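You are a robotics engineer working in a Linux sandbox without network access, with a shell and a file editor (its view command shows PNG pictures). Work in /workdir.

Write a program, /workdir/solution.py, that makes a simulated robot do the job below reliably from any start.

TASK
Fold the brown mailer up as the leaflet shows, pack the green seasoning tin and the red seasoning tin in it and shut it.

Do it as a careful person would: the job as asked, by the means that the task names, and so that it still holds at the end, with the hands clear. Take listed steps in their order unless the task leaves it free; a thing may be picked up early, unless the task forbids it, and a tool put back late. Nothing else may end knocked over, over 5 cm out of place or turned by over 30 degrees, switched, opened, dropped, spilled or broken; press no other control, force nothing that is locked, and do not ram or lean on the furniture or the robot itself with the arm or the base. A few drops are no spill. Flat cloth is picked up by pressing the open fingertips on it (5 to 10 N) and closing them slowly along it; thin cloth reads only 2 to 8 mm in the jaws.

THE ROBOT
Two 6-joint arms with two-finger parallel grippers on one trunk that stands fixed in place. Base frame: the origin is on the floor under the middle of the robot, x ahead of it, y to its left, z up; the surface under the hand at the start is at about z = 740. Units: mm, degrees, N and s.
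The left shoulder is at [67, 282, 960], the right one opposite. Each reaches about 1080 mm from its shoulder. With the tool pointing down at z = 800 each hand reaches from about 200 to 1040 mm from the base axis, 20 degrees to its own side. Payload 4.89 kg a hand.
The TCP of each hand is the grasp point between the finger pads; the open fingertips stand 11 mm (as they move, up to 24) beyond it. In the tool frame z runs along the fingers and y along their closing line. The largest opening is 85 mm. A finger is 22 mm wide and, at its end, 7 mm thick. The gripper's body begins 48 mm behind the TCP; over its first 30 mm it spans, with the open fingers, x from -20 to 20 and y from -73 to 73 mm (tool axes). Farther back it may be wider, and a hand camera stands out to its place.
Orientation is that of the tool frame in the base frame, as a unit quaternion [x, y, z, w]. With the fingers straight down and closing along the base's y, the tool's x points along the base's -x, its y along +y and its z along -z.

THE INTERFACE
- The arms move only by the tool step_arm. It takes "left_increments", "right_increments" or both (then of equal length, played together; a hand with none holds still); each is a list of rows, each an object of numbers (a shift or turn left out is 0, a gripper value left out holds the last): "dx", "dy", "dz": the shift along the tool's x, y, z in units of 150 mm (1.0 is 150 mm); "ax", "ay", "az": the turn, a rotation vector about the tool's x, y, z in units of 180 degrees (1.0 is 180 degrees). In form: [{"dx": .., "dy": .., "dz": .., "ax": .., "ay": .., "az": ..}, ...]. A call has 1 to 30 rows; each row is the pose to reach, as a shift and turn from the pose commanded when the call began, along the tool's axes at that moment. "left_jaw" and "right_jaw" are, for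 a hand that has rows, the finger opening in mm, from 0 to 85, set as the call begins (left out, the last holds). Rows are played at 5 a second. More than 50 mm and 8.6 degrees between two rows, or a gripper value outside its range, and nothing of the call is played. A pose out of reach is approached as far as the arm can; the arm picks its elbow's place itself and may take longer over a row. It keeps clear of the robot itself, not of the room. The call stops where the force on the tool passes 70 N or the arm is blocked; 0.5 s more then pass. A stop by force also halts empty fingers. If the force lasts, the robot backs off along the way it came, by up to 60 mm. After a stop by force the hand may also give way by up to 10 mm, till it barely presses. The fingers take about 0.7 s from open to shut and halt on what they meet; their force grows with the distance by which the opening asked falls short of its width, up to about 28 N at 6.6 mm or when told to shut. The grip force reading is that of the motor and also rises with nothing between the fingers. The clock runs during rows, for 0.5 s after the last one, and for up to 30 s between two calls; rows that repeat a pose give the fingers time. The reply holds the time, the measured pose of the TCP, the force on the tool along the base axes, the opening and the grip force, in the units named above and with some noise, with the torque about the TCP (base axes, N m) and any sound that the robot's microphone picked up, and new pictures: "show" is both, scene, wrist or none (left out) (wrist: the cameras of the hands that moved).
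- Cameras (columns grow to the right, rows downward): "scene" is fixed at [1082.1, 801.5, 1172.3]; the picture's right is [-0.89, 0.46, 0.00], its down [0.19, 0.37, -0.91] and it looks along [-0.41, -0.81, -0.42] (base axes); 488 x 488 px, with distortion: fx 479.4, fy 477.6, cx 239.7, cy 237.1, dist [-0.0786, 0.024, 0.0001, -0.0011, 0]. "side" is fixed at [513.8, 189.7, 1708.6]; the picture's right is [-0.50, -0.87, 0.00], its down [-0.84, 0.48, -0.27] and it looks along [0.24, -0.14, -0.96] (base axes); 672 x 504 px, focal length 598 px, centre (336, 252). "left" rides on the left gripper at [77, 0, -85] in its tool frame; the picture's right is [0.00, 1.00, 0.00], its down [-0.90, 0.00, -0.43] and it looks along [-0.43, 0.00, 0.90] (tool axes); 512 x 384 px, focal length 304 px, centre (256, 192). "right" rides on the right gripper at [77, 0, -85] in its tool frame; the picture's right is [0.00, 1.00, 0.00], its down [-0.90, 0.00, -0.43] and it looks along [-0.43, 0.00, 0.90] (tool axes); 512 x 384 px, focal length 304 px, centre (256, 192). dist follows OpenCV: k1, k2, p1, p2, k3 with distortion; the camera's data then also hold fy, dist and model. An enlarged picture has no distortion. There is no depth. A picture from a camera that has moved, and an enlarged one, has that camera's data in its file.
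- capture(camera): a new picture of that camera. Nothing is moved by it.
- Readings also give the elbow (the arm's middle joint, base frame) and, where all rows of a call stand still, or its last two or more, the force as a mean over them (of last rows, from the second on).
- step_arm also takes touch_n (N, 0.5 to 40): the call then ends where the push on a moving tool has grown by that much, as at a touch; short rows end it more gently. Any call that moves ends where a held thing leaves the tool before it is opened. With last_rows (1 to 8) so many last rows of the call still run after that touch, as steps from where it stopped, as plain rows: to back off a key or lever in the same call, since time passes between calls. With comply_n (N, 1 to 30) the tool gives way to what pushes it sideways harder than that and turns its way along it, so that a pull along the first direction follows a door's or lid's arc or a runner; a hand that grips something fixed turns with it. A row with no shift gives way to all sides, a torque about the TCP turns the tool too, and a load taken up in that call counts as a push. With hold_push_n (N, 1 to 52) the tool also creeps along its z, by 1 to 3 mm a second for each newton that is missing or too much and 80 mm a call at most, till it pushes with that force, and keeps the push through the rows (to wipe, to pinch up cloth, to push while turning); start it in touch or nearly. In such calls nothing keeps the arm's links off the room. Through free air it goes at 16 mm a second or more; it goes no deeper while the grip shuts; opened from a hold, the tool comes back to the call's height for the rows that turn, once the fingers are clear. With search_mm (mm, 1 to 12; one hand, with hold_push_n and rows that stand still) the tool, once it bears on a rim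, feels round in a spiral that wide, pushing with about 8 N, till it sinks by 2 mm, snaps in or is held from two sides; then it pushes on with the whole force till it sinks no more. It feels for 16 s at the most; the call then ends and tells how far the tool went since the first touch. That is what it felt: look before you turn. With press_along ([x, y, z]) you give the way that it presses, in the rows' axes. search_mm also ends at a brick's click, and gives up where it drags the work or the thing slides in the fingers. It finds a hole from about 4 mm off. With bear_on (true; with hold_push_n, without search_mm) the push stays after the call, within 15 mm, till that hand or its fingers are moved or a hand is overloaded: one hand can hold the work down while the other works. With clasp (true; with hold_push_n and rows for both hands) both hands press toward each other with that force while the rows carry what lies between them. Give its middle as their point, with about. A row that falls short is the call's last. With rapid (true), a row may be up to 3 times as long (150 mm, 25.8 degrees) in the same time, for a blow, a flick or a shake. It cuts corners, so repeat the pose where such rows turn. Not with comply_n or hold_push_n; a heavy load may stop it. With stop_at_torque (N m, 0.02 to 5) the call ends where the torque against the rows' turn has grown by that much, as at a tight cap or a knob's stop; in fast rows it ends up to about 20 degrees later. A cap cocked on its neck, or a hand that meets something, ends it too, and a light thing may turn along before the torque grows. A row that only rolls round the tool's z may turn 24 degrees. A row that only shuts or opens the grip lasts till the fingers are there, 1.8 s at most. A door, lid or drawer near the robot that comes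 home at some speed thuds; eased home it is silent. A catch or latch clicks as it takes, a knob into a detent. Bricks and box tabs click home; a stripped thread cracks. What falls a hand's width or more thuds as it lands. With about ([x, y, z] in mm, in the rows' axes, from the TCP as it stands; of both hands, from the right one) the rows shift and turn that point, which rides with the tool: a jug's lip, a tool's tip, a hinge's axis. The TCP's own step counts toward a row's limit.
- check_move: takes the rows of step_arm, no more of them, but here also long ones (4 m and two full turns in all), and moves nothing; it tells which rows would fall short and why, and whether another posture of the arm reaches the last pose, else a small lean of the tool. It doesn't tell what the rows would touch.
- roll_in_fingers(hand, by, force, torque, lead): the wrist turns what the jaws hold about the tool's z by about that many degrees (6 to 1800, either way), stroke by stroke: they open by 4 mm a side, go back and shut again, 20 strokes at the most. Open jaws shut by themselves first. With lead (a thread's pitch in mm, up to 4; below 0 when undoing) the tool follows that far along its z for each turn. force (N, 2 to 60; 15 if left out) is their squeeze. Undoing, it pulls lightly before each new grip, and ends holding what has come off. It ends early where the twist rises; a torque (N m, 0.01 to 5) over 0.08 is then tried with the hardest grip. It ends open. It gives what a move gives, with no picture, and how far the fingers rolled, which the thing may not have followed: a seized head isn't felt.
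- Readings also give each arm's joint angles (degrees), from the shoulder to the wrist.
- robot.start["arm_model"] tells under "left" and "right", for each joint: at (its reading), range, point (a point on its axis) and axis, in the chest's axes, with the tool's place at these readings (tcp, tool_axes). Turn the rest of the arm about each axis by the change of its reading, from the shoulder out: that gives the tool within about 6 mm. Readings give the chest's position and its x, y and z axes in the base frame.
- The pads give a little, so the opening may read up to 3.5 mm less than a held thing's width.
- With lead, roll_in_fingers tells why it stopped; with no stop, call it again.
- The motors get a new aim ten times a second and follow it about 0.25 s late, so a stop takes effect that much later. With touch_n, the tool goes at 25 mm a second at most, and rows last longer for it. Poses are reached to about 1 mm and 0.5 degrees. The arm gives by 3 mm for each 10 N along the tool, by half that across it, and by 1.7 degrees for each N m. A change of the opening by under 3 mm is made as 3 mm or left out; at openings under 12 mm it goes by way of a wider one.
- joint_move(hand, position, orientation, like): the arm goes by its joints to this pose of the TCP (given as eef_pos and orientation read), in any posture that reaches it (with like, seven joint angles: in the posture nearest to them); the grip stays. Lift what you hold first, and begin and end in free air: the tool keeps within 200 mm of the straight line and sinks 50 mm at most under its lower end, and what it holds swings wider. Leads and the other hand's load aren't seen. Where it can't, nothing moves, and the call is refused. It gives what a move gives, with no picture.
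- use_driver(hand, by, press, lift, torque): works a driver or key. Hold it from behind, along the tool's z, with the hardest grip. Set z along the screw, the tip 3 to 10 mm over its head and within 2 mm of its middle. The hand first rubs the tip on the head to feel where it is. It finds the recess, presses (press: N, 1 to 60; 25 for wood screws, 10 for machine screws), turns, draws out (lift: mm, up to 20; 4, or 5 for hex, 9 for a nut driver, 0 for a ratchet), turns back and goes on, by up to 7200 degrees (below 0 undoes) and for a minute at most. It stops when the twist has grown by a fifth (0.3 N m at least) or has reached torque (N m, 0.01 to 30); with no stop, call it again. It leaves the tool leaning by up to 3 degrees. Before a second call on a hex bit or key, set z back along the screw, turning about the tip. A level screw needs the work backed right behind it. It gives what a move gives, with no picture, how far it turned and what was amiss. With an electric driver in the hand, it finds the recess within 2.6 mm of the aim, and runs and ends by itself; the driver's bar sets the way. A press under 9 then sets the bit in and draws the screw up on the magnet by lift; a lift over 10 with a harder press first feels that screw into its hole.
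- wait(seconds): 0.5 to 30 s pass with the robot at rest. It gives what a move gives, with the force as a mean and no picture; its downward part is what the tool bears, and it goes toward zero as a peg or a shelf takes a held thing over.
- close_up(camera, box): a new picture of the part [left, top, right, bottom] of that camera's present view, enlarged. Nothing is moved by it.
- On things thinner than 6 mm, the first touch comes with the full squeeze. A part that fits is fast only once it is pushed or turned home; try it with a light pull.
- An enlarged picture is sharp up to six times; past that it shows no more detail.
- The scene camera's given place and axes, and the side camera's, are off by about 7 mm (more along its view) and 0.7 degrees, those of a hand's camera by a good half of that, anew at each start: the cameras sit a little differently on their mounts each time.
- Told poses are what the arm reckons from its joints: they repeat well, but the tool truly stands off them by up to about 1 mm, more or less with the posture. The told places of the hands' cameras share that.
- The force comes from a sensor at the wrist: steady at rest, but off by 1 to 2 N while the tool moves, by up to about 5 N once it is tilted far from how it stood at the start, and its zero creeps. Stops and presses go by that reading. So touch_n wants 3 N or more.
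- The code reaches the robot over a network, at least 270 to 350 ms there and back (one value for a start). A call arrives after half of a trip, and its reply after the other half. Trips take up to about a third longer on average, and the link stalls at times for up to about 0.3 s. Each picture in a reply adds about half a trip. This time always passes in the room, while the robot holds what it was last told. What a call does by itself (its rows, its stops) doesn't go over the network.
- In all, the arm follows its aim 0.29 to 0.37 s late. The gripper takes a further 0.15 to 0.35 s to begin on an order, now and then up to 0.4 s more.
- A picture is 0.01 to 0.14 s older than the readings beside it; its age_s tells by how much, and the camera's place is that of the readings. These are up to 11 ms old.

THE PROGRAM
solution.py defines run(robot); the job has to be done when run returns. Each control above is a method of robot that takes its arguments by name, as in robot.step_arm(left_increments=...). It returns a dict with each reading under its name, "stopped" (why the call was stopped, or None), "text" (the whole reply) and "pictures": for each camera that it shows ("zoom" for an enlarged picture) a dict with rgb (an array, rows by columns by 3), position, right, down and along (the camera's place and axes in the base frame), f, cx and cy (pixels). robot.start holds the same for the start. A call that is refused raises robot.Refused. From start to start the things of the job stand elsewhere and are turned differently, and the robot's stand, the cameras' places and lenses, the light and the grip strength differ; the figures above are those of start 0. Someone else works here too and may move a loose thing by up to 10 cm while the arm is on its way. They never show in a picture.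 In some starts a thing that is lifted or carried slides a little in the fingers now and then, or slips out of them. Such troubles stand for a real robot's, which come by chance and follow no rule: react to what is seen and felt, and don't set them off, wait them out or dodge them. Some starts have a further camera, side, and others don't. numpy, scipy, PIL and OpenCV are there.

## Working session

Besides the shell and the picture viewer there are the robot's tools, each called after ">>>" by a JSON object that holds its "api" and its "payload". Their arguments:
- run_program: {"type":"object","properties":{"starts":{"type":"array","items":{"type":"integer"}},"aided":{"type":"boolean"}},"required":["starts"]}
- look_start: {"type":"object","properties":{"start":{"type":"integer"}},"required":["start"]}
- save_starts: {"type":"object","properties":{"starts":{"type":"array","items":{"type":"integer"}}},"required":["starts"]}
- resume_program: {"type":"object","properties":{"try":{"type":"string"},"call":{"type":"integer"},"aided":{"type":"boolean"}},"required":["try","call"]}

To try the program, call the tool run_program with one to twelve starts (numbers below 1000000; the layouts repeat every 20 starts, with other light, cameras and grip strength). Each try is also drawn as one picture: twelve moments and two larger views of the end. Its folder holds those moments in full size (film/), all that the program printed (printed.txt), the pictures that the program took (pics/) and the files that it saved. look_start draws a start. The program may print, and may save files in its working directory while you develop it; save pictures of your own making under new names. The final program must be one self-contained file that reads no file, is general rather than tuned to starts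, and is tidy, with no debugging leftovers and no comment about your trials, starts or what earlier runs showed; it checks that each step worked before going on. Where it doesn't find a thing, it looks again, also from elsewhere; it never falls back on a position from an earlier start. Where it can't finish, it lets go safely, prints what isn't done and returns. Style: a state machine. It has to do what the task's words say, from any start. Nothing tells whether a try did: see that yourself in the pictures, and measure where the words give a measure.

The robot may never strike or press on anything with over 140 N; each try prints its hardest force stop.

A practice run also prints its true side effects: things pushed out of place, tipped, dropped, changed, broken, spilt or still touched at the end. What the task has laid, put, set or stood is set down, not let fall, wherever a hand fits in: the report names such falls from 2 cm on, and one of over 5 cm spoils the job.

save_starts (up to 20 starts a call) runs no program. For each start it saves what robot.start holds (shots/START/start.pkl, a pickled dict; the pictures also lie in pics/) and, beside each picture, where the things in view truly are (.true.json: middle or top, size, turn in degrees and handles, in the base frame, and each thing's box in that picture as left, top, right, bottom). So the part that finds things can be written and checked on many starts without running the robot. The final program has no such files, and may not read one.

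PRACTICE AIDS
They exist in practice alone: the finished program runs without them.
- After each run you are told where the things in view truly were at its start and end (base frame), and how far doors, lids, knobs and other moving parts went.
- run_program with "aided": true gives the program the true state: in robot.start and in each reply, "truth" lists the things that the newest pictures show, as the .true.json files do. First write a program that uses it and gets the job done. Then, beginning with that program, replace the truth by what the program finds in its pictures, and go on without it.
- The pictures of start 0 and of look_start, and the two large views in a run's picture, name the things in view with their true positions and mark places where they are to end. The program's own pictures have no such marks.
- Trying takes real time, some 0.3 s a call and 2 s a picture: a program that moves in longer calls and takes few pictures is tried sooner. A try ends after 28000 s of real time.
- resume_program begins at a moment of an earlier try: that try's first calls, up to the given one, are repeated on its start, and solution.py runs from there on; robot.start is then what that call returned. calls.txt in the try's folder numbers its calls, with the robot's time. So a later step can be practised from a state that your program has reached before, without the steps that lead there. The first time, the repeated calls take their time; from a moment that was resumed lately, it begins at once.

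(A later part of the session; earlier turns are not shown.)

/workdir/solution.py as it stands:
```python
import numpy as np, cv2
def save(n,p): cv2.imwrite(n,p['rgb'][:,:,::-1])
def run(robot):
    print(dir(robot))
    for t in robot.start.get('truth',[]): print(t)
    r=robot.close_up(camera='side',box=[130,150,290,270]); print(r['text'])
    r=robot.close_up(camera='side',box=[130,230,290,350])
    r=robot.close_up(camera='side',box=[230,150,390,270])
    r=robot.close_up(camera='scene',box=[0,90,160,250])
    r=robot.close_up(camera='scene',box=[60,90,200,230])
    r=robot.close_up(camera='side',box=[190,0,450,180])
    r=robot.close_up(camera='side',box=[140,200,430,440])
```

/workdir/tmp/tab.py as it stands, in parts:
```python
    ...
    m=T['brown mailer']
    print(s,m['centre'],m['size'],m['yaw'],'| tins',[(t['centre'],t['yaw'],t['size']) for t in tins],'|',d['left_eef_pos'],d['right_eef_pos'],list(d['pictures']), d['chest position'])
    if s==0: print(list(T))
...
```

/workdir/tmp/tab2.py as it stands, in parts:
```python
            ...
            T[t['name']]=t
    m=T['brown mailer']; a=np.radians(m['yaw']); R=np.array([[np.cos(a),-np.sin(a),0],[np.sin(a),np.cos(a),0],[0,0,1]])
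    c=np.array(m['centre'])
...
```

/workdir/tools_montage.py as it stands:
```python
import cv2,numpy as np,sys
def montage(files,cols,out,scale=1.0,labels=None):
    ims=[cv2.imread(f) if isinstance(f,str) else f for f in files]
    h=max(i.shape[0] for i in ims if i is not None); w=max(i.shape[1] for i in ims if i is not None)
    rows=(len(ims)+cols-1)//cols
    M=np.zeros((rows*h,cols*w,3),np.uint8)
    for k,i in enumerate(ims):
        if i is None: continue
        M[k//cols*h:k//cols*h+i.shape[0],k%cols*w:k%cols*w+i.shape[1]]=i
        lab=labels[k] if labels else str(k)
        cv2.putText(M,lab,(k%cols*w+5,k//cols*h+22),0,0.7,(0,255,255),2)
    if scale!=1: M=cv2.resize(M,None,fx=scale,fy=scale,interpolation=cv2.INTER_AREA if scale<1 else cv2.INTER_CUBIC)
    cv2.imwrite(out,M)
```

View /workdir/tmp/m.png

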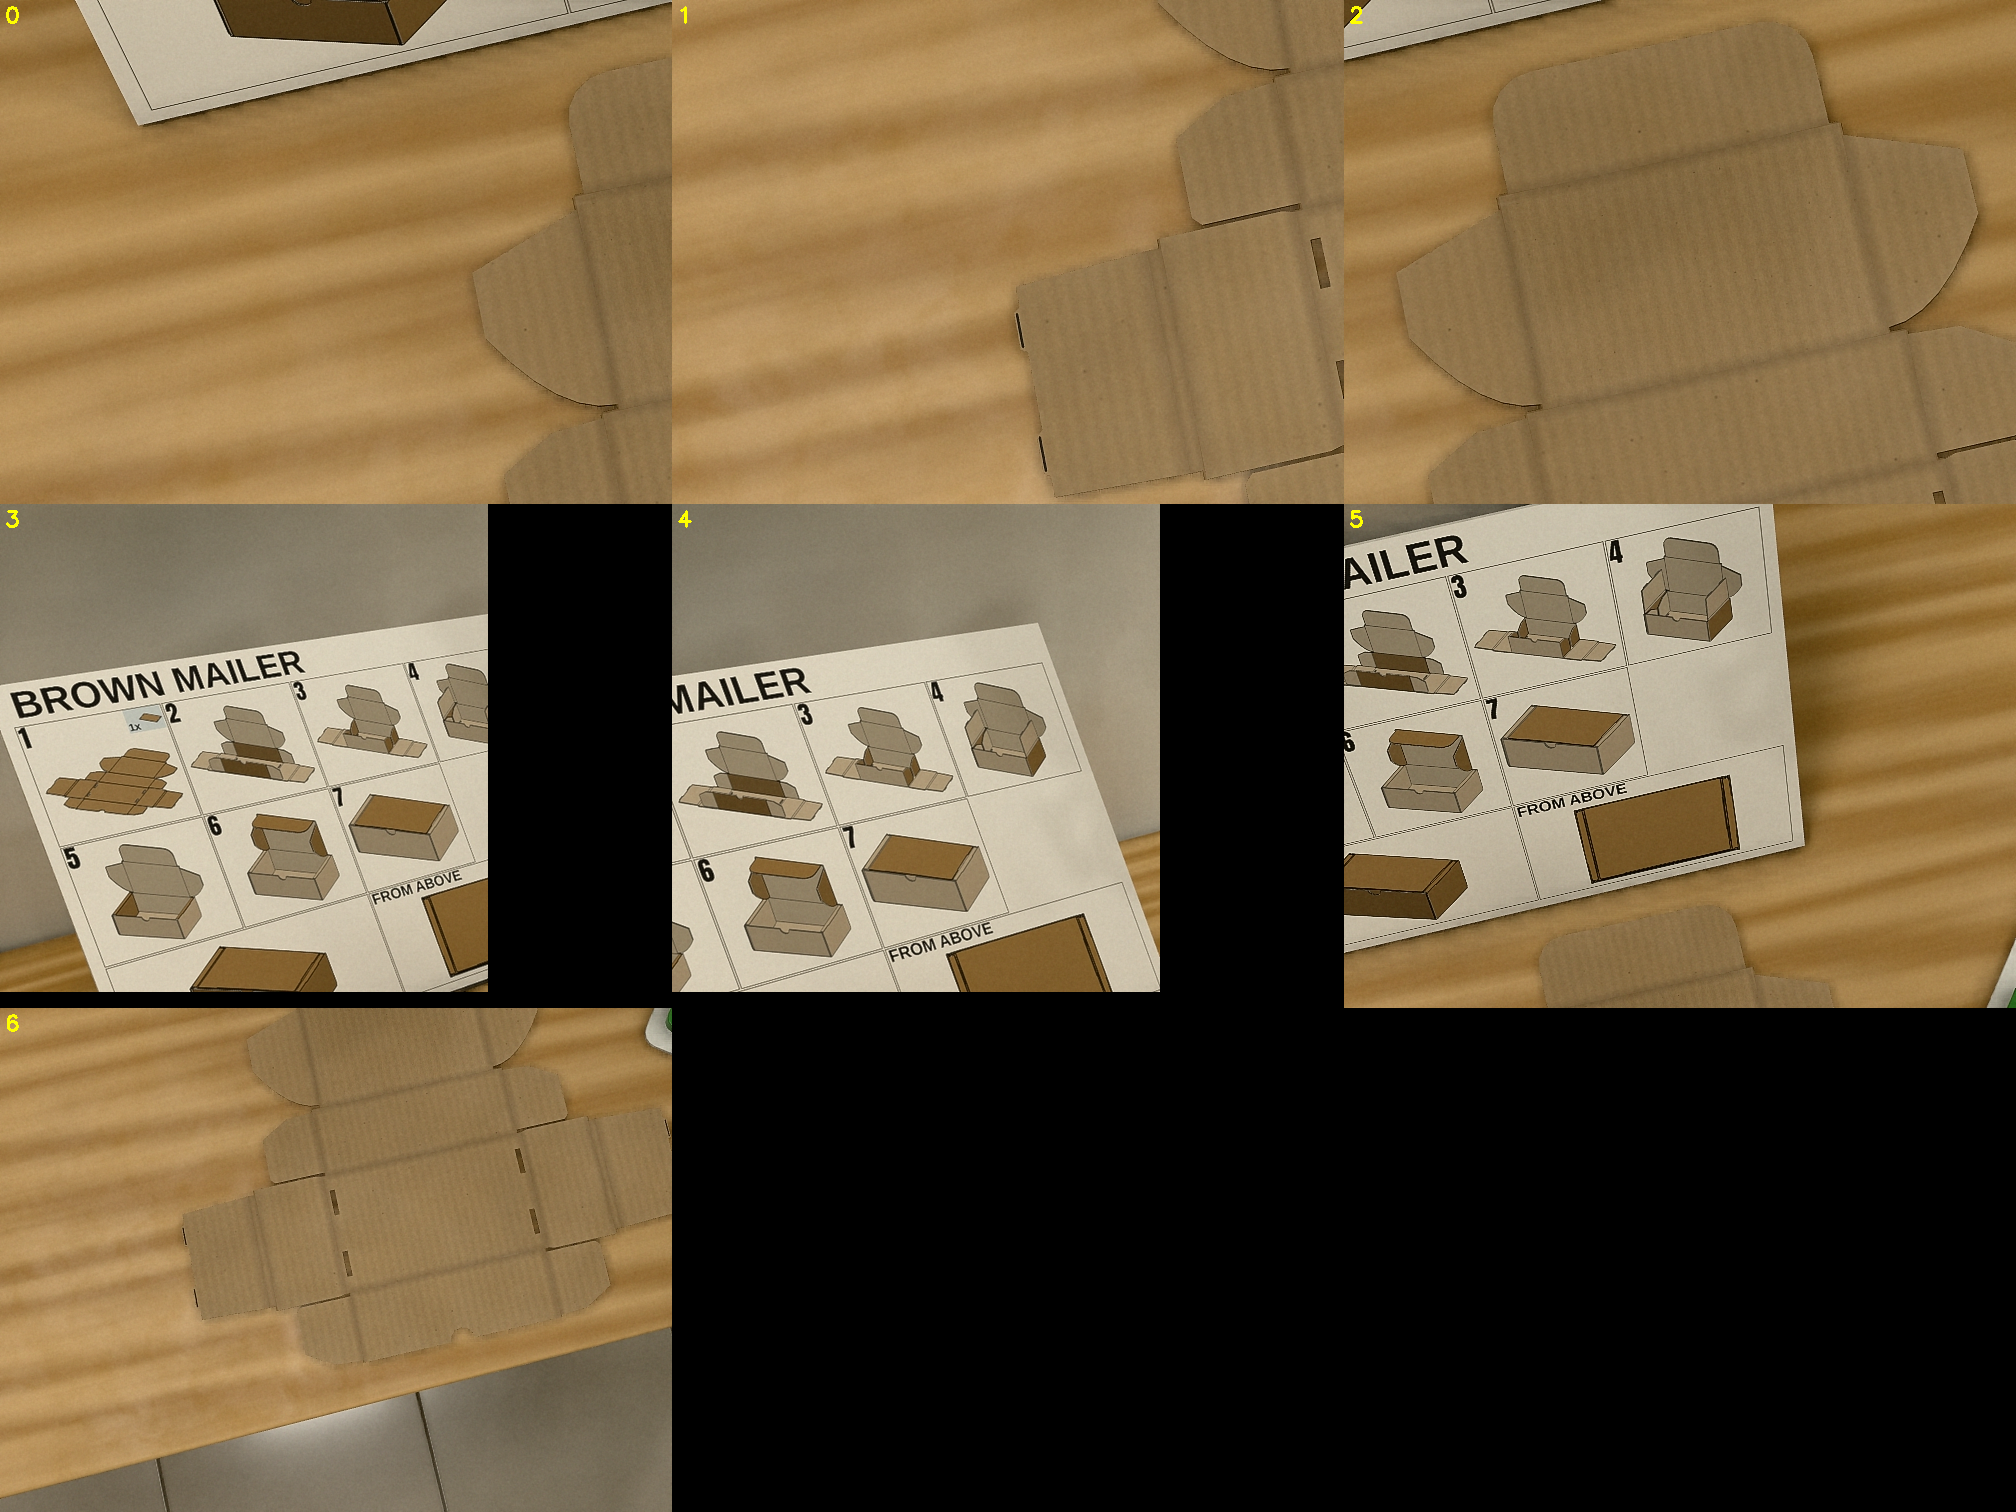

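```bash
cd /workdir; cat > tmp/ortho.py <<'E'
import pickle,numpy as np,cv2,sys,json,glob
sys.path.insert(0,'.')
from tools_montage import montage
def project(p,P):
    d=P-p['position']; x=d@p['right']; y=d@p['down']; z=d@p['along']
    ok=z>10; z=np.maximum(z,10); x=x/z;y=y/z
    if 'dist' in p:
        k1,k2,p1,p2,k3=p['dist']; r2=x*x+y*y; ok&=r2<1.5; g=1+k1*r2+k2*r2*r2+k3*r2**3
        x,y=x*g+2*p1*x*y+p2*(r2+2*x*x),y*g+p1*(r2+2*y*y)+2*p2*x*y
    return np.where(ok,p['f']*x+p['cx'],-1),np.where(ok,p.get('fy',p['f'])*y+p['cy'],-1)
if __name__=='__main__':
  ims=[]
  for s in range(20):
    d=pickle.load(open(f'shots/{s}/start.pkl','rb'))
    S=3.2
    X,Y=np.meshgrid(np.arange(1400,-100,-S),np.arange(1100,-700,-S),indexing='ij')
    P=np.stack([X,Y,np.full_like(X,741)],-1)
    out=np.zeros(X.shape+(3,),np.uint8)
    for c in ('scene','side'):
        p=d['pictures'][c]; u,v=project(p,P)
        im=cv2.remap(p['rgb'][:,:,::-1].copy(),u.astype('f'),v.astype('f'),cv2.INTER_LINEAR)
        m=(u>0)&(v>0)&(u<p['rgb'].shape[1]-1)&(v<p['rgb'].shape[0]-1); out[m]=im[m]
    px=lambda x,y:(int((1100-y)/S),int((1400-x)/S))
    for y,c in ((420,(255,0,0)),(-420,(0,0,255))):
        cv2.circle(out,px(60,y),5,c,-1); cv2.circle(out,px(60,y),int(900/S),c,1)
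    cv2.circle(out,px(0,0),5,(0,255,0),-1)
    ims.append(out)
  montage(ims[:12],4,'tmp/o1.png',0.88); montage(ims[12:],4,'tmp/o2.png',0.88,labels=[str(i) for i in range(12,20)])
E
python3 tmp/ortho.py
```

```text
(no output)
```

View /workdir/tmp/o1.png

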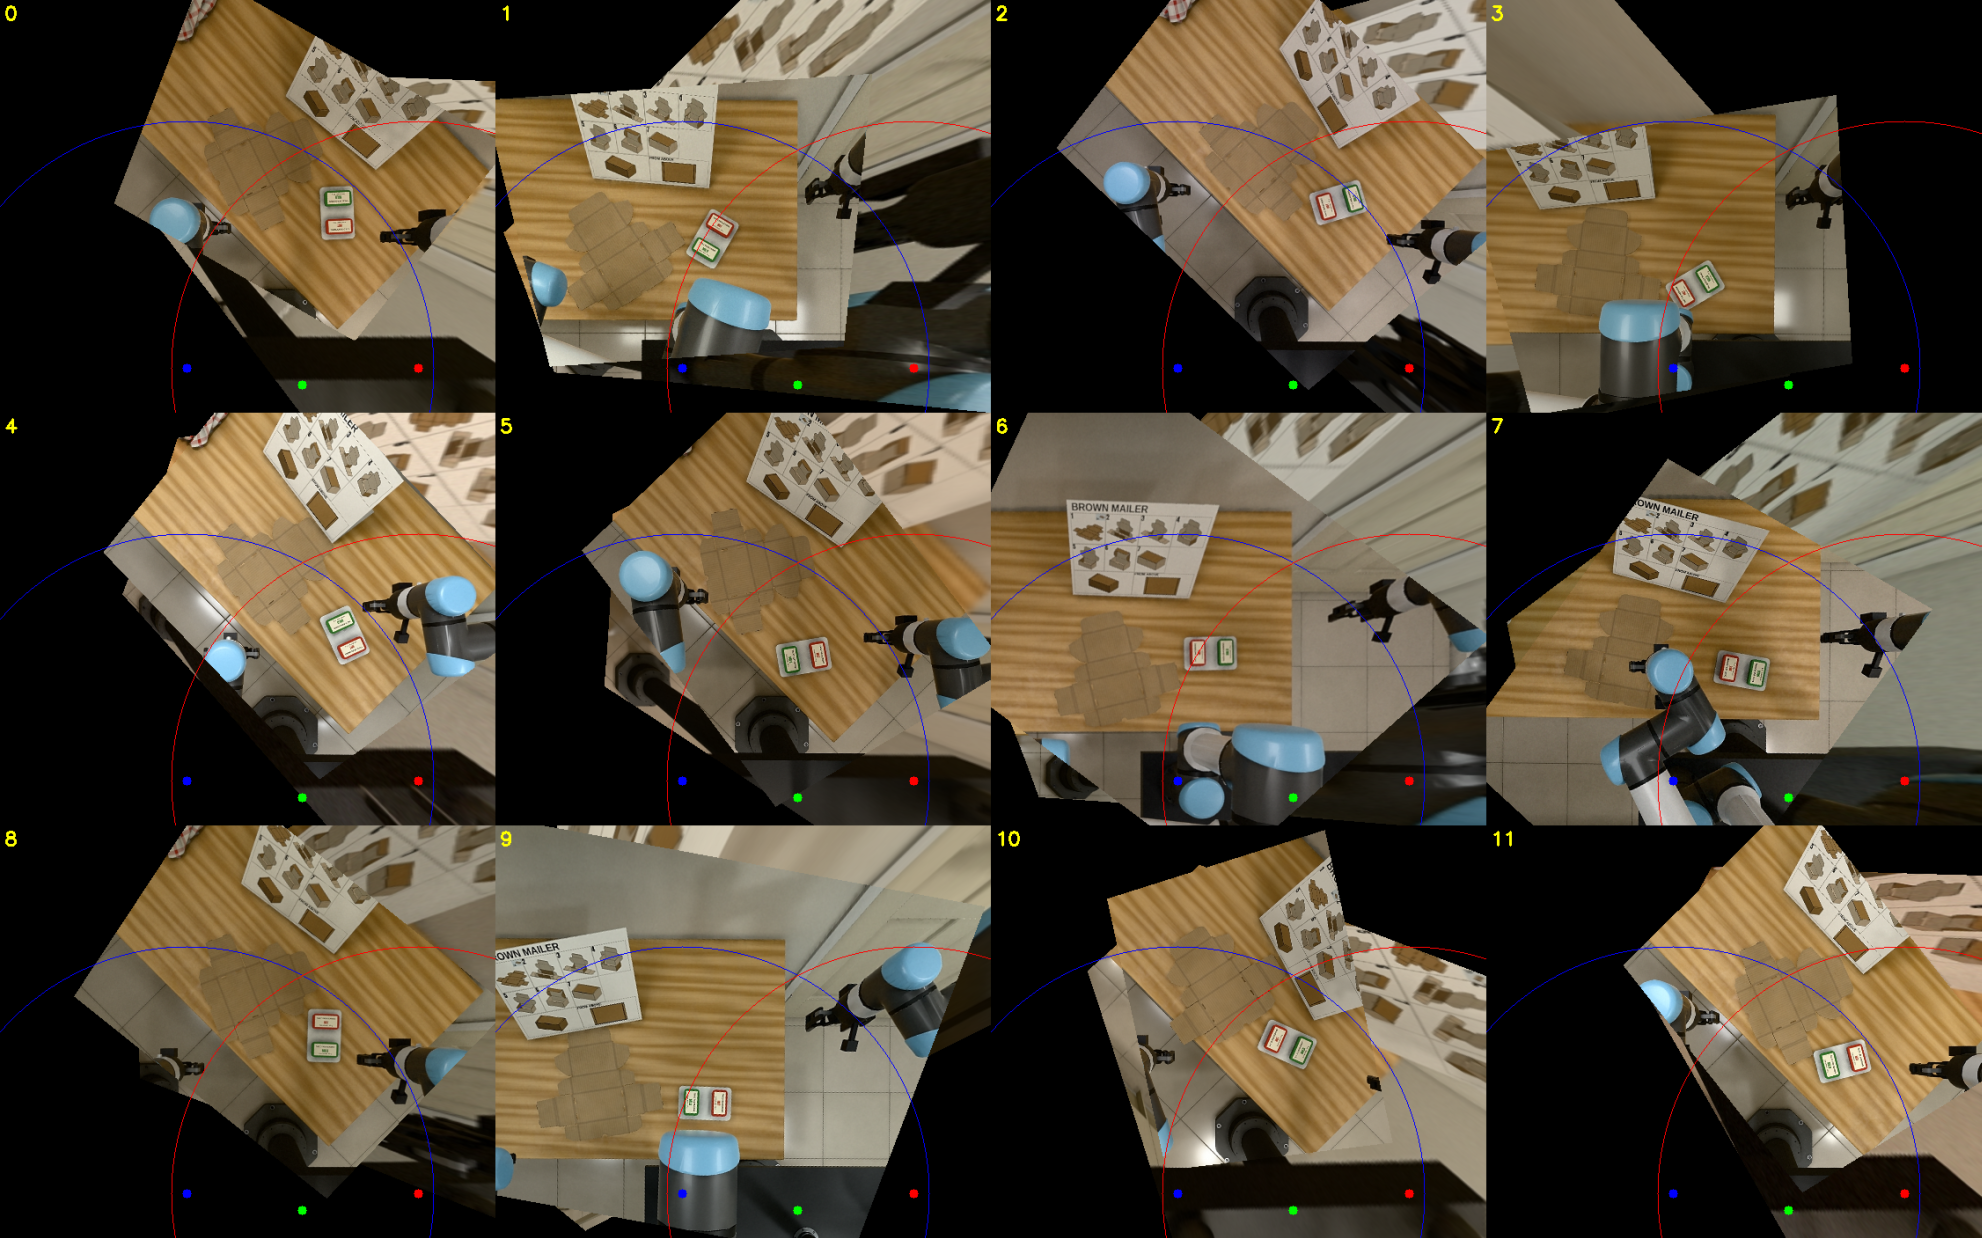

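```bash
cd /workdir; mkdir -p dev; cat > dev/lib0.py <<'E'
import numpy as np, cv2, time
from scipy.spatial.transform import Rotation as Rot
np.set_printoptions(precision=1,suppress=True,linewidth=200)
def V(*a): return np.array(a,float)
def unit(v): v=np.asarray(v,float); return v/np.linalg.norm(v)
def rot(axis,deg): return Rot.from_rotvec(unit(axis)*np.radians(deg)).as_matrix()
X,Y,Z=np.eye(3)
def frame(z,y):
    z=unit(z); y=unit(np.asarray(y,float)-z*np.dot(y,z)); return np.column_stack([np.cross(y,z),y,z])
class Bot:
    def __init__(s,robot):
        s.r=robot; s.last=robot.start; s.cmd={}; s.n=0; s.truth={}
        for h in ('left','right'): s.cmd[h]=s.meas(h)
        s.take(robot.start)
    def take(s,r):
        s.last=r
        if 'truth' in r:
            s.fresh=r['truth']
            for t in r['truth']: s.truth[t['name']]=t
        return r
    def meas(s,h): return V(*s.last[h+'_eef_pos']),Rot.from_quat(s.last[h+'_orientation']).as_matrix()
    def F(s,h): return V(*s.last[h+'_contact_force'])
    def dense(s,h,poses,step,ang):
        out=[]; p0,R0=s.cmd[h]
        for p,R in poses:
            rv=Rot.from_matrix(R0.T@R).as_rotvec()
            n=max(1,int(np.ceil(max(np.linalg.norm(p-p0)/step,np.degrees(np.linalg.norm(rv))/ang))))
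            for k in range(1,n+1): out.append((p0+(p-p0)*k/n,R0@Rot.from_rotvec(rv*k/n).as_matrix()))
            p0,R0=p,R
        return out
    def rows(s,h,poses):
        p0,R0=s.cmd[h]; out=[]
        for p,R in poses:
            d=R0.T@(p-p0)/150; a=Rot.from_matrix(R0.T@R).as_rotvec()/np.pi
            out.append(dict(zip(('dx','dy','dz','ax','ay','az'),map(float,(*d,*a)))))
        return out
    def go(s,h,poses,step=40,ang=8,jaw=None,**kw):
        if isinstance(poses,tuple): poses=[poses]
        pts=s.dense(h,poses,step,ang)
        while pts:
            part,pts=pts[:30],pts[30:]
            a={h+'_increments':s.rows(h,part)}; a.update(kw)
            if pts: a.pop('show',None)
            if jaw is not None: a[h+'_jaw']=float(jaw)
            r=s.take(s.r.step_arm(**a)); s.n+=1
            if r['stopped'] or 'hold_push_n' in kw:
                s.cmd[h]=s.meas(h)
                if r['stopped']: break
            else: s.cmd[h]=part[-1]
        return r
    def jaw(s,h,w,n=3,**kw): return s.go(h,[s.cmd[h]]*n,jaw=w,**kw)
    def cap(s,c): s.n+=1; return s.take(s.r.capture(camera=c))
    def wait(s,t): s.n+=1; return s.take(s.r.wait(seconds=t))
    def zoom(s,c,P,half=60):
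        p=s.r.start['pictures'][c] if c not in getattr(s,'cams',{}) else s.cams[c]
        d=P-p['position']; u=p['cx']+p['f']*(d@p['right'])/(d@p['along']); v=p['cy']+p['f']*(d@p['down'])/(d@p['along'])
        H,W=p['rgb'].shape[:2]; hh=half*H/W
        u=np.clip(u,half,W-half); v=np.clip(v,hh,H-hh); s.n+=1
        return s.take(s.r.close_up(camera=c,box=[int(u-half),int(v-hh),int(u+half),int(v+hh)]))
    def angles(s):
        return {t['name'][13:].replace('right','R').replace('left','L'):t['now'] for t in s.fresh if 'now' in t and abs(t['now'])>0.4}
    def box(s):
        t=s.truth['brown mailer']; return V(t['centre'][0],t['centre'][1],740),rot(Z,t['yaw'])
E
cat > dev/e1.py <<'E'
def run(robot):
    b=Bot(robot); c,M=b.box()
    W=lambda x,y,z: c+M@V(x,y,z)
    h='left'
    R=frame(-Z,M@X if (M@X)[1]>0 else -M@X)
    b.go(h,(W(0,-140,100),R),jaw=0)
    for y in (-135,-85,0):
        b.go(h,(W(0,y,34),R))
        r=b.go(h,(W(0,y,15),R),step=1,touch_n=4); print(r['text'])
        r=b.wait(0.5); print(y,b.meas(h)[0],b.F(h))
        p=b.meas(h)[0]
        for dz in (1,0.5,0,-1,-2,-3):
            b.go(h,[(p+Z*dz,R)]*3); print(dz,b.meas(h)[0],b.F(h))
        b.go(h,(W(0,y,40),R))
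    # slide
    b.go(h,(p-Z*2,R),step=2); print(b.meas(h)[0],b.F(h))
    for k in range(1,4):
        r=b.go(h,(p-Z*2-M@Y*8*k,R),step=2); print(b.meas(h)[0],M.T@b.F(h),[t for t in r['truth'] if t['name']=='brown mailer'])
    b.zoom('scene',W(0,0,50),50)
    b.zoom('scene',W(0,0,150),90)
    r=b.cap('left')
    print(r['truth'])
E
cat dev/lib0.py dev/e1.py > solution.py
```

```text
(no output)
```

>>> {"api": "run_program", "payload": {"starts": [11], "aided": true}}

```text
start 11: the program ran to its end; ended at 63 s after 38 calls; force stops 0; side effects: gift box is still touched; picture: runs/003_start11/film.png
truly, at the start (base frame, mm): brown mailer middle [760.0, 51.0, 741.0], turned -156.0 degrees; seasoning tin middle [537.0, -138.0, 756.0], turned -166.0 degrees; brown mailer inside top [762.0, 47.0, 743.0], turned -156.0 degrees; seasoning tin middle [562.0, -235.0, 756.0], turned -166.0 degrees; brown mailer front wall middle [726.0, 129.0, 741.0], turned to 0.0 degrees (shut 90.0, open 0.0); prep board middle [550.0, -187.0, 743.0], turned -166.0 degrees; brown mailer left front ear middle [831.0, 173.0, 741.0], turned to -0.0 degrees (shut 90.0, open 0.0); brown mailer right front ear middle [622.0, 83.0, 741.0], turned to -0.0 degrees (shut 90.0, open 0.0); brown mailer left outer wall middle [875.0, 101.0, 741.0], turned to -0.0 degrees (shut 90.0, open 0.0); brown mailer right lid wing middle [731.0, -147.0, 741.0], turned to 0.0 degrees (shut 90.0, open 0.0); brown mailer right outer wall middle [645.0, 1.0, 741.0], turned to -0.0 degrees (shut 90.0, open 0.0); brown mailer left wall top middle [907.0, 115.0, 741.0], turned to 0.0 degrees (shut 90.0, open 0.0); brown mailer right wall top middle [613.0, -13.0, 741.0], turned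 to 0.0 degrees (shut 90.0, open 0.0); brown mailer right back ear middle [689.0, -72.0, 741.0], turned to 0.0 degrees (shut 90.0, open 0.0); brown mailer left inner wall middle [938.0, 128.0, 741.0], turned to 0.0 degrees (shut 90.0, open 0.0); brown mailer right inner wall middle [582.0, -27.0, 741.0], turned to 0.0 degrees (shut 90.0, open 0.0)
truly, at the end (base frame, mm): brown mailer middle [753.0, 67.0, 741.0], turned -157.0 degrees; seasoning tin middle [537.0, -138.0, 756.0], turned -166.0 degrees; brown mailer inside top [755.0, 63.0, 743.0], turned -157.0 degrees; seasoning tin middle [562.0, -235.0, 756.0], turned -166.0 degrees; brown mailer front wall middle [719.0, 145.0, 742.0], turned to 0.0 degrees (shut 90.0, open 0.0); brown mailer back wall middle [787.0, -12.0, 741.0], turned to -0.0 degrees (shut 90.0, open 0.0); brown mailer right outer wall middle [638.0, 17.0, 742.0], turned to 0.0 degrees (shut 90.0, open 0.0); brown mailer left outer wall middle [868.0, 117.0, 742.0], turned to 0.0 degrees (shut 90.0, open 0.0); brown mailer right front ear middle [615.0, 99.0, 742.0], turned to 0.0 degrees (shut 90.0, open 0.0); brown mailer left front ear middle [824.0, 190.0, 742.0], turned to 0.0 degrees (shut 90.0, open 0.0); brown mailer right back ear middle [682.0, -55.0, 742.0], turned to 0.0 degrees (shut 90.0, open 0.0); brown mailer left back ear middle [891.0, 35.0, 742.0], turned to 0.0 degrees (shut 90.0, open 0.0); brown mailer right wall top middle [606.0, 3.0, 742.0], turned to -0.0 degrees (shut 90.0, open 0.0); brown mailer left wall top middle [900.0, 131.0, 742.0], turned to -0.0 degrees (shut 90.0, open 0.0); brown mailer lid middle [821.0, -88.0, 742.0], turned to 0.0 degrees (shut 90.0, open 0.0); brown mailer right inner wall middle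 [575.0, -10.0, 742.0], turned to -0.0 degrees (shut 90.0, open 0.0)
truly, parts that move: brown mailer front wall turns from 90 (shut) to 0 (open) degrees: 0 at the start, 0 to 0 on the way, 0 at the end; brown mailer left front ear turns from 90 (shut) to 0 (open) degrees: -0 at the start, -0 to -0 on the way, 0 at the end; brown mailer right front ear turns from 90 (shut) to 0 (open) degrees: -0 at the start, -0 to -0 on the way, 0 at the end; brown mailer left outer wall turns from 90 (shut) to 0 (open) degrees: -0 at the start, -0 to -0 on the way, 0 at the end; brown mailer right lid wing turns from 90 (shut) to 0 (open) degrees: 0 at the start, 0 to 0 on the way, 0 at the end; brown mailer right outer wall turns from 90 (shut) to 0 (open) degrees: -0 at the start, -0 to -0 on the way, 0 at the end; brown mailer left wall top turns from 90 (shut) to 0 (open) degrees: 0 at the start, 0 to 0 on the way, -0 at the end; brown mailer right wall top turns from 90 (shut) to 0 (open) degrees: 0 at the start, 0 to 0 on the way, -0 at the end
[94.0, 54.0, 18.0], 'yaw': -166.0, 'tilt': 0, 'foot_top_z': [747.0, 765.0]}, {'name': 'brown mailer front wall', 'centre': [719.0, 145.0, 742.0], 'moves': 'turns', 'axis': [0.92, 0.4, 0.0], 'pivot': [732.0, 117.0, 741.0], 'now': 0.0, 'shut_open': [90.0, 0.0]}, {'name': 'brown mailer back wall', 'centre': [787.0, -12.0, 741.0], 'moves': 'turns', 'axis': [-0.92, -0.4, 0.0], 'pivot': [775.0, 18.0, 741.0], 'now': -0.0, 'shut_open': [90.0, 0.0]}, {'name': 'brown mailer right outer wall', 'centre': [638.0, 17.0, 742.0], 'moves': 'turns', 'axis': [-0.4, 0.92, 0.0], 'pivot': [667.0, 30.0, 741.0], 'now': 0.0, 'shut_open': [90.0, 0.0]}, {'name': 'brown mailer left outer wall', 'centre': [868.0, 117.0, 742.0], 'moves': 'turns', 'axis': [0.4, -0.92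, 0.0], 'pivot': [839.0, 104.0, 741.0], 'now': 0.0, 'shut_open': [90.0, 0.0]}, {'name': 'brown mailer right front ear', 'centre': [615.0, 99.0, 742.0], 'handles': [[600.0, 88.0, 742.0]], 'moves': 'turns', 'axis': [-0.4, 0.92, 0.0], 'pivot': [636.0, 110.0, 742.0], 'now': 0.0, 'shut_open': [90.0, 0.0]}, {'name': 'brown mailer left front ear', 'centre': [824.0, 190.0, 742.0], 'handles': [[842.0, 193.0, 742.0]], 'moves': 'turns', 'axis': [0.4, -0.92, 0.0], 'pivot': [801.0, 182.0, 742.0], 'now': 0.0, 'shut_open': [90.0, 0.0]}, {'name': 'brown mailer right back ear', 'centre': [682.0, -55.0, 742.0], 'handles': [[664.0, -59.0, 742.0]], 'moves': 'turns', 'axis': [-0.4, 0.92, 0.0], 'pivot': [705.0, -48.0, 741.0], 'now': 0.0, 'shut_open': [90.0, 0.0]}, {'name': 'brown mailer left back ear', 'centre': [891.0, 35.0, 742.0], 'handles': [[906.0, 46.0, 742.0]], 'moves': 'turns', 'axis': [0.4, -0.92, 0.0], 'pivot': [870.0, 24.0, 741.0], 'now': 0.0, 'shut_open': [90.0, 0.0]}, {'name': 'brown mailer right wall top', 'centre': [606.0, 3.0, 742.0], 'moves': 'turns', 'axis': [-0.4, 0.92, 0.0], 'pivot': [610.0, 5.0, 742.0], 'now': -0.0, 'shut_open': [90.0, 0.0]}, {'name': 'brown mailer left wall top', 'centre': [900.0, 131.0, 742.0], 'moves': 'turns', 'axis': [0.4, -0.92, 0.0], 'pivot': [896.0, 129.0, 742.0], 'now': -0.0, 'shut_open': [90.0, 0.0]}, {'name': 'brown mailer lid', 'centre': [821.0, -88.0, 742.0], 'moves': 'turns', 'axis': [-0.92, -0.4, 0.0], 'pivot': [800.0, -40.0, 741.0], 'now': 0.0, 'shut_open': [90.0, 0.0]}, {'name': 'brown mailer right inner wall', 'centre': [575.0, -10.0, 742.0], 'handles': [[554.0, -20.0, 742.0]], 'moves': 'turns', 'axis': [-0.4, 0.92, 0.0], 'pivot': [603.0, 2.0, 742.0], 'now': -0.0, 'shut_open': [90.0, 0.0]}]
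```

```bash
cd /workdir; cut -c1-200 runs/003_start11/printed.txt | grep -v '^right\|^chest' ; python3 -c "
from tools_montage import *
import glob
montage(sorted(glob.glob('runs/003_start11/pics/03*.png')),3,'tmp/m.png',1.2)"
```

```text
clock: 7.5
left_eef_pos: [704.9, 174.6, 764.4]
left_orientation: [0.545, 0.838, 0.0, -0.001]
left_contact_force: [-0.3, 0.0, 1.1]
left_ft_torque: [0.0, -0.06, 0.0]
left_grip_width: 0.0
left_grasp_force: 17.9
left_joint angles: [9.6, 42.8, 0.0, 89.7, 132.4, 90.0, -56.5]
left_elbow: [344.0, 365.0, 1272.0]
left joints allow a turn about the tool's z of: [110.0, -230.0]
stopped in row 13 (left hand): the force on the tool changed by as much as was asked; the commanded pose now lies on the row's line, as far along as the tool got
-135 [705.  174.6 764.4] [-0.4 -0.1  0.9]
1 [705.1 174.5 765.4] [-0.7 -0.5  0.6]
0.5 [705.1 174.5 765.3] [-0.4 -0.3  0.6]
0 [704.9 174.4 764.2] [-0.4 -0.4  0.7]
-1 [704.9 174.5 764.2] [-0.9 -0.1  2.9]
-2 [704.9 174.5 764.2] [-1.6  0.   5.3]
-3 [704.9 174.5 764.2] [-2.2  0.3  7.5]
clock: 23.9
left_eef_pos: [725.7, 128.1, 767.1]
left_orientation: [0.545, 0.838, 0.0, 0.002]
left_contact_force: [0.0, 0.3, 1.1]
left_ft_torque: [-0.04, -0.04, 0.01]
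left_grip_width: 0.0
left_grasp_force: 15.4
left_joint angles: [13.0, 46.3, 0.0, 82.3, 128.9, 89.9, -53.1]
left_elbow: [357.9, 343.9, 1254.1]
left joints allow a turn about the tool's z of: [120.0, -220.0]
stopped in row 10 (left hand): the force on the tool changed by as much as was asked; the commanded pose now lies on the row's line, as far along as the tool got
-85 [725.7 128.1 767.1] [0.  0.3 1. ]
1 [725.8 128.2 768.3] [-0.3  0.2  0.6]
0.5 [725.7 128.3 767.4] [-0.3  0.2  0.6]
0 [725.7 128.3 767.4] [-0.4  0.   0.6]
-1 [725.8 128.3 767.2] [-0.5  0.3  2.8]
-2 [725.7 128.3 767.2] [-1.2  0.6  5.1]
-3 [725.7 128.3 767.1] [-1.7  0.8  7.3]
clock: 40.7
left_eef_pos: [760.0, 51.7, 767.2]
left_orientation: [0.545, 0.838, 0.0, -0.002]
left_contact_force: [-0.1, 0.6, 1.3]
left_ft_torque: [-0.11, 0.0, -0.02]
left_grip_width: 0.0
left_grasp_force: 15.1
left_joint angles: [18.0, 54.0, 0.0, 66.8, 120.5, 90.0, -48.1]
left_elbow: [385.0, 307.1, 1210.1]
left joints allow a turn about the tool's z of: [120.0, -220.0]
stopped in row 10 (left hand): the force on the tool changed by as much as was asked; the commanded pose now lies on the row's line, as far along as the tool got
0 [760.   51.7 767.2] [0.  0.6 0.6]
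1 [759.8  51.8 768.3] [-0.1  0.2  0. ]
0.5 [759.8  51.8 767.3] [-0.2  0.2  0.7]
0 [759.8  51.8 767.3] [0.1 0.2 0.4]
-1 [759.8  51.8 767.2] [-0.2  0.2  2.9]
-2 [759.8  51.8 767.1] [-0.8  0.7  5.1]
-3 [759.8  51.8 767.1] [-1.3  0.8  6.9]
[760.5  51.  767. ] [-0.9  0.6  4.1]
[757.5  58.7 767.2] [0.2 1.4 3.7] [{'name': 'brown mailer', 'centre': [758.0, 56.0, 741.0], 'size': [186.0, 108.0, 3.0], 'yaw': -156.0, 'tilt': 0, 'foot_top_z': [740.0, 743.0]}]
[753.7  66.3 767.4] [0.1 1.  3.6] [{'name': 'brown mailer', 'centre': [755.0, 62.0, 741.0], 'size': [186.0, 108.0, 3.0], 'yaw': -156.0, 'tilt': 0, 'foot_top_z': [740.0, 743.0]}]
[750.5  72.9 767. ] [1.  1.7 4.4] [{'name': 'brown mailer', 'centre': [753.0, 67.0, 741.0], 'size': [186.0, 108.0, 3.0], 'yaw': -157.0, 'tilt': 0, 'foot_top_z': [740.0, 743.0]}]
[{'name': 'brown mailer', 'centre': [753.0, 67.0, 741.0], 'size': [186.0, 108.0, 3.0], 'yaw': -157.0, 'tilt': 0, 'foot_top_z': [740.0, 743.0]}, {'name': 'seasoning tin', 'centre': [537.0, -138.0, 756.Traceback (most recent call last):
  File "<string>", line 4, in <module>
    montage(sorted(glob.glob('runs/003_start11/pics/03*.png')),3,'tmp/m.png',1.2)
    ~~~~~~~^^^^^^^^^^^^^^^^^^^^^^^^^^^^^^^^^^^^^^^^^^^^^^^^^^^^^^^^^^^^^^^^^^^^^^
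  File "/workdir/tools_montage.py", line 4, in montage
    h=max(i.shape[0] for i in ims if i is not None); w=max(i.shape[1] for i in ims if i is not None)
ValueError: max() iterable argument is empty
```

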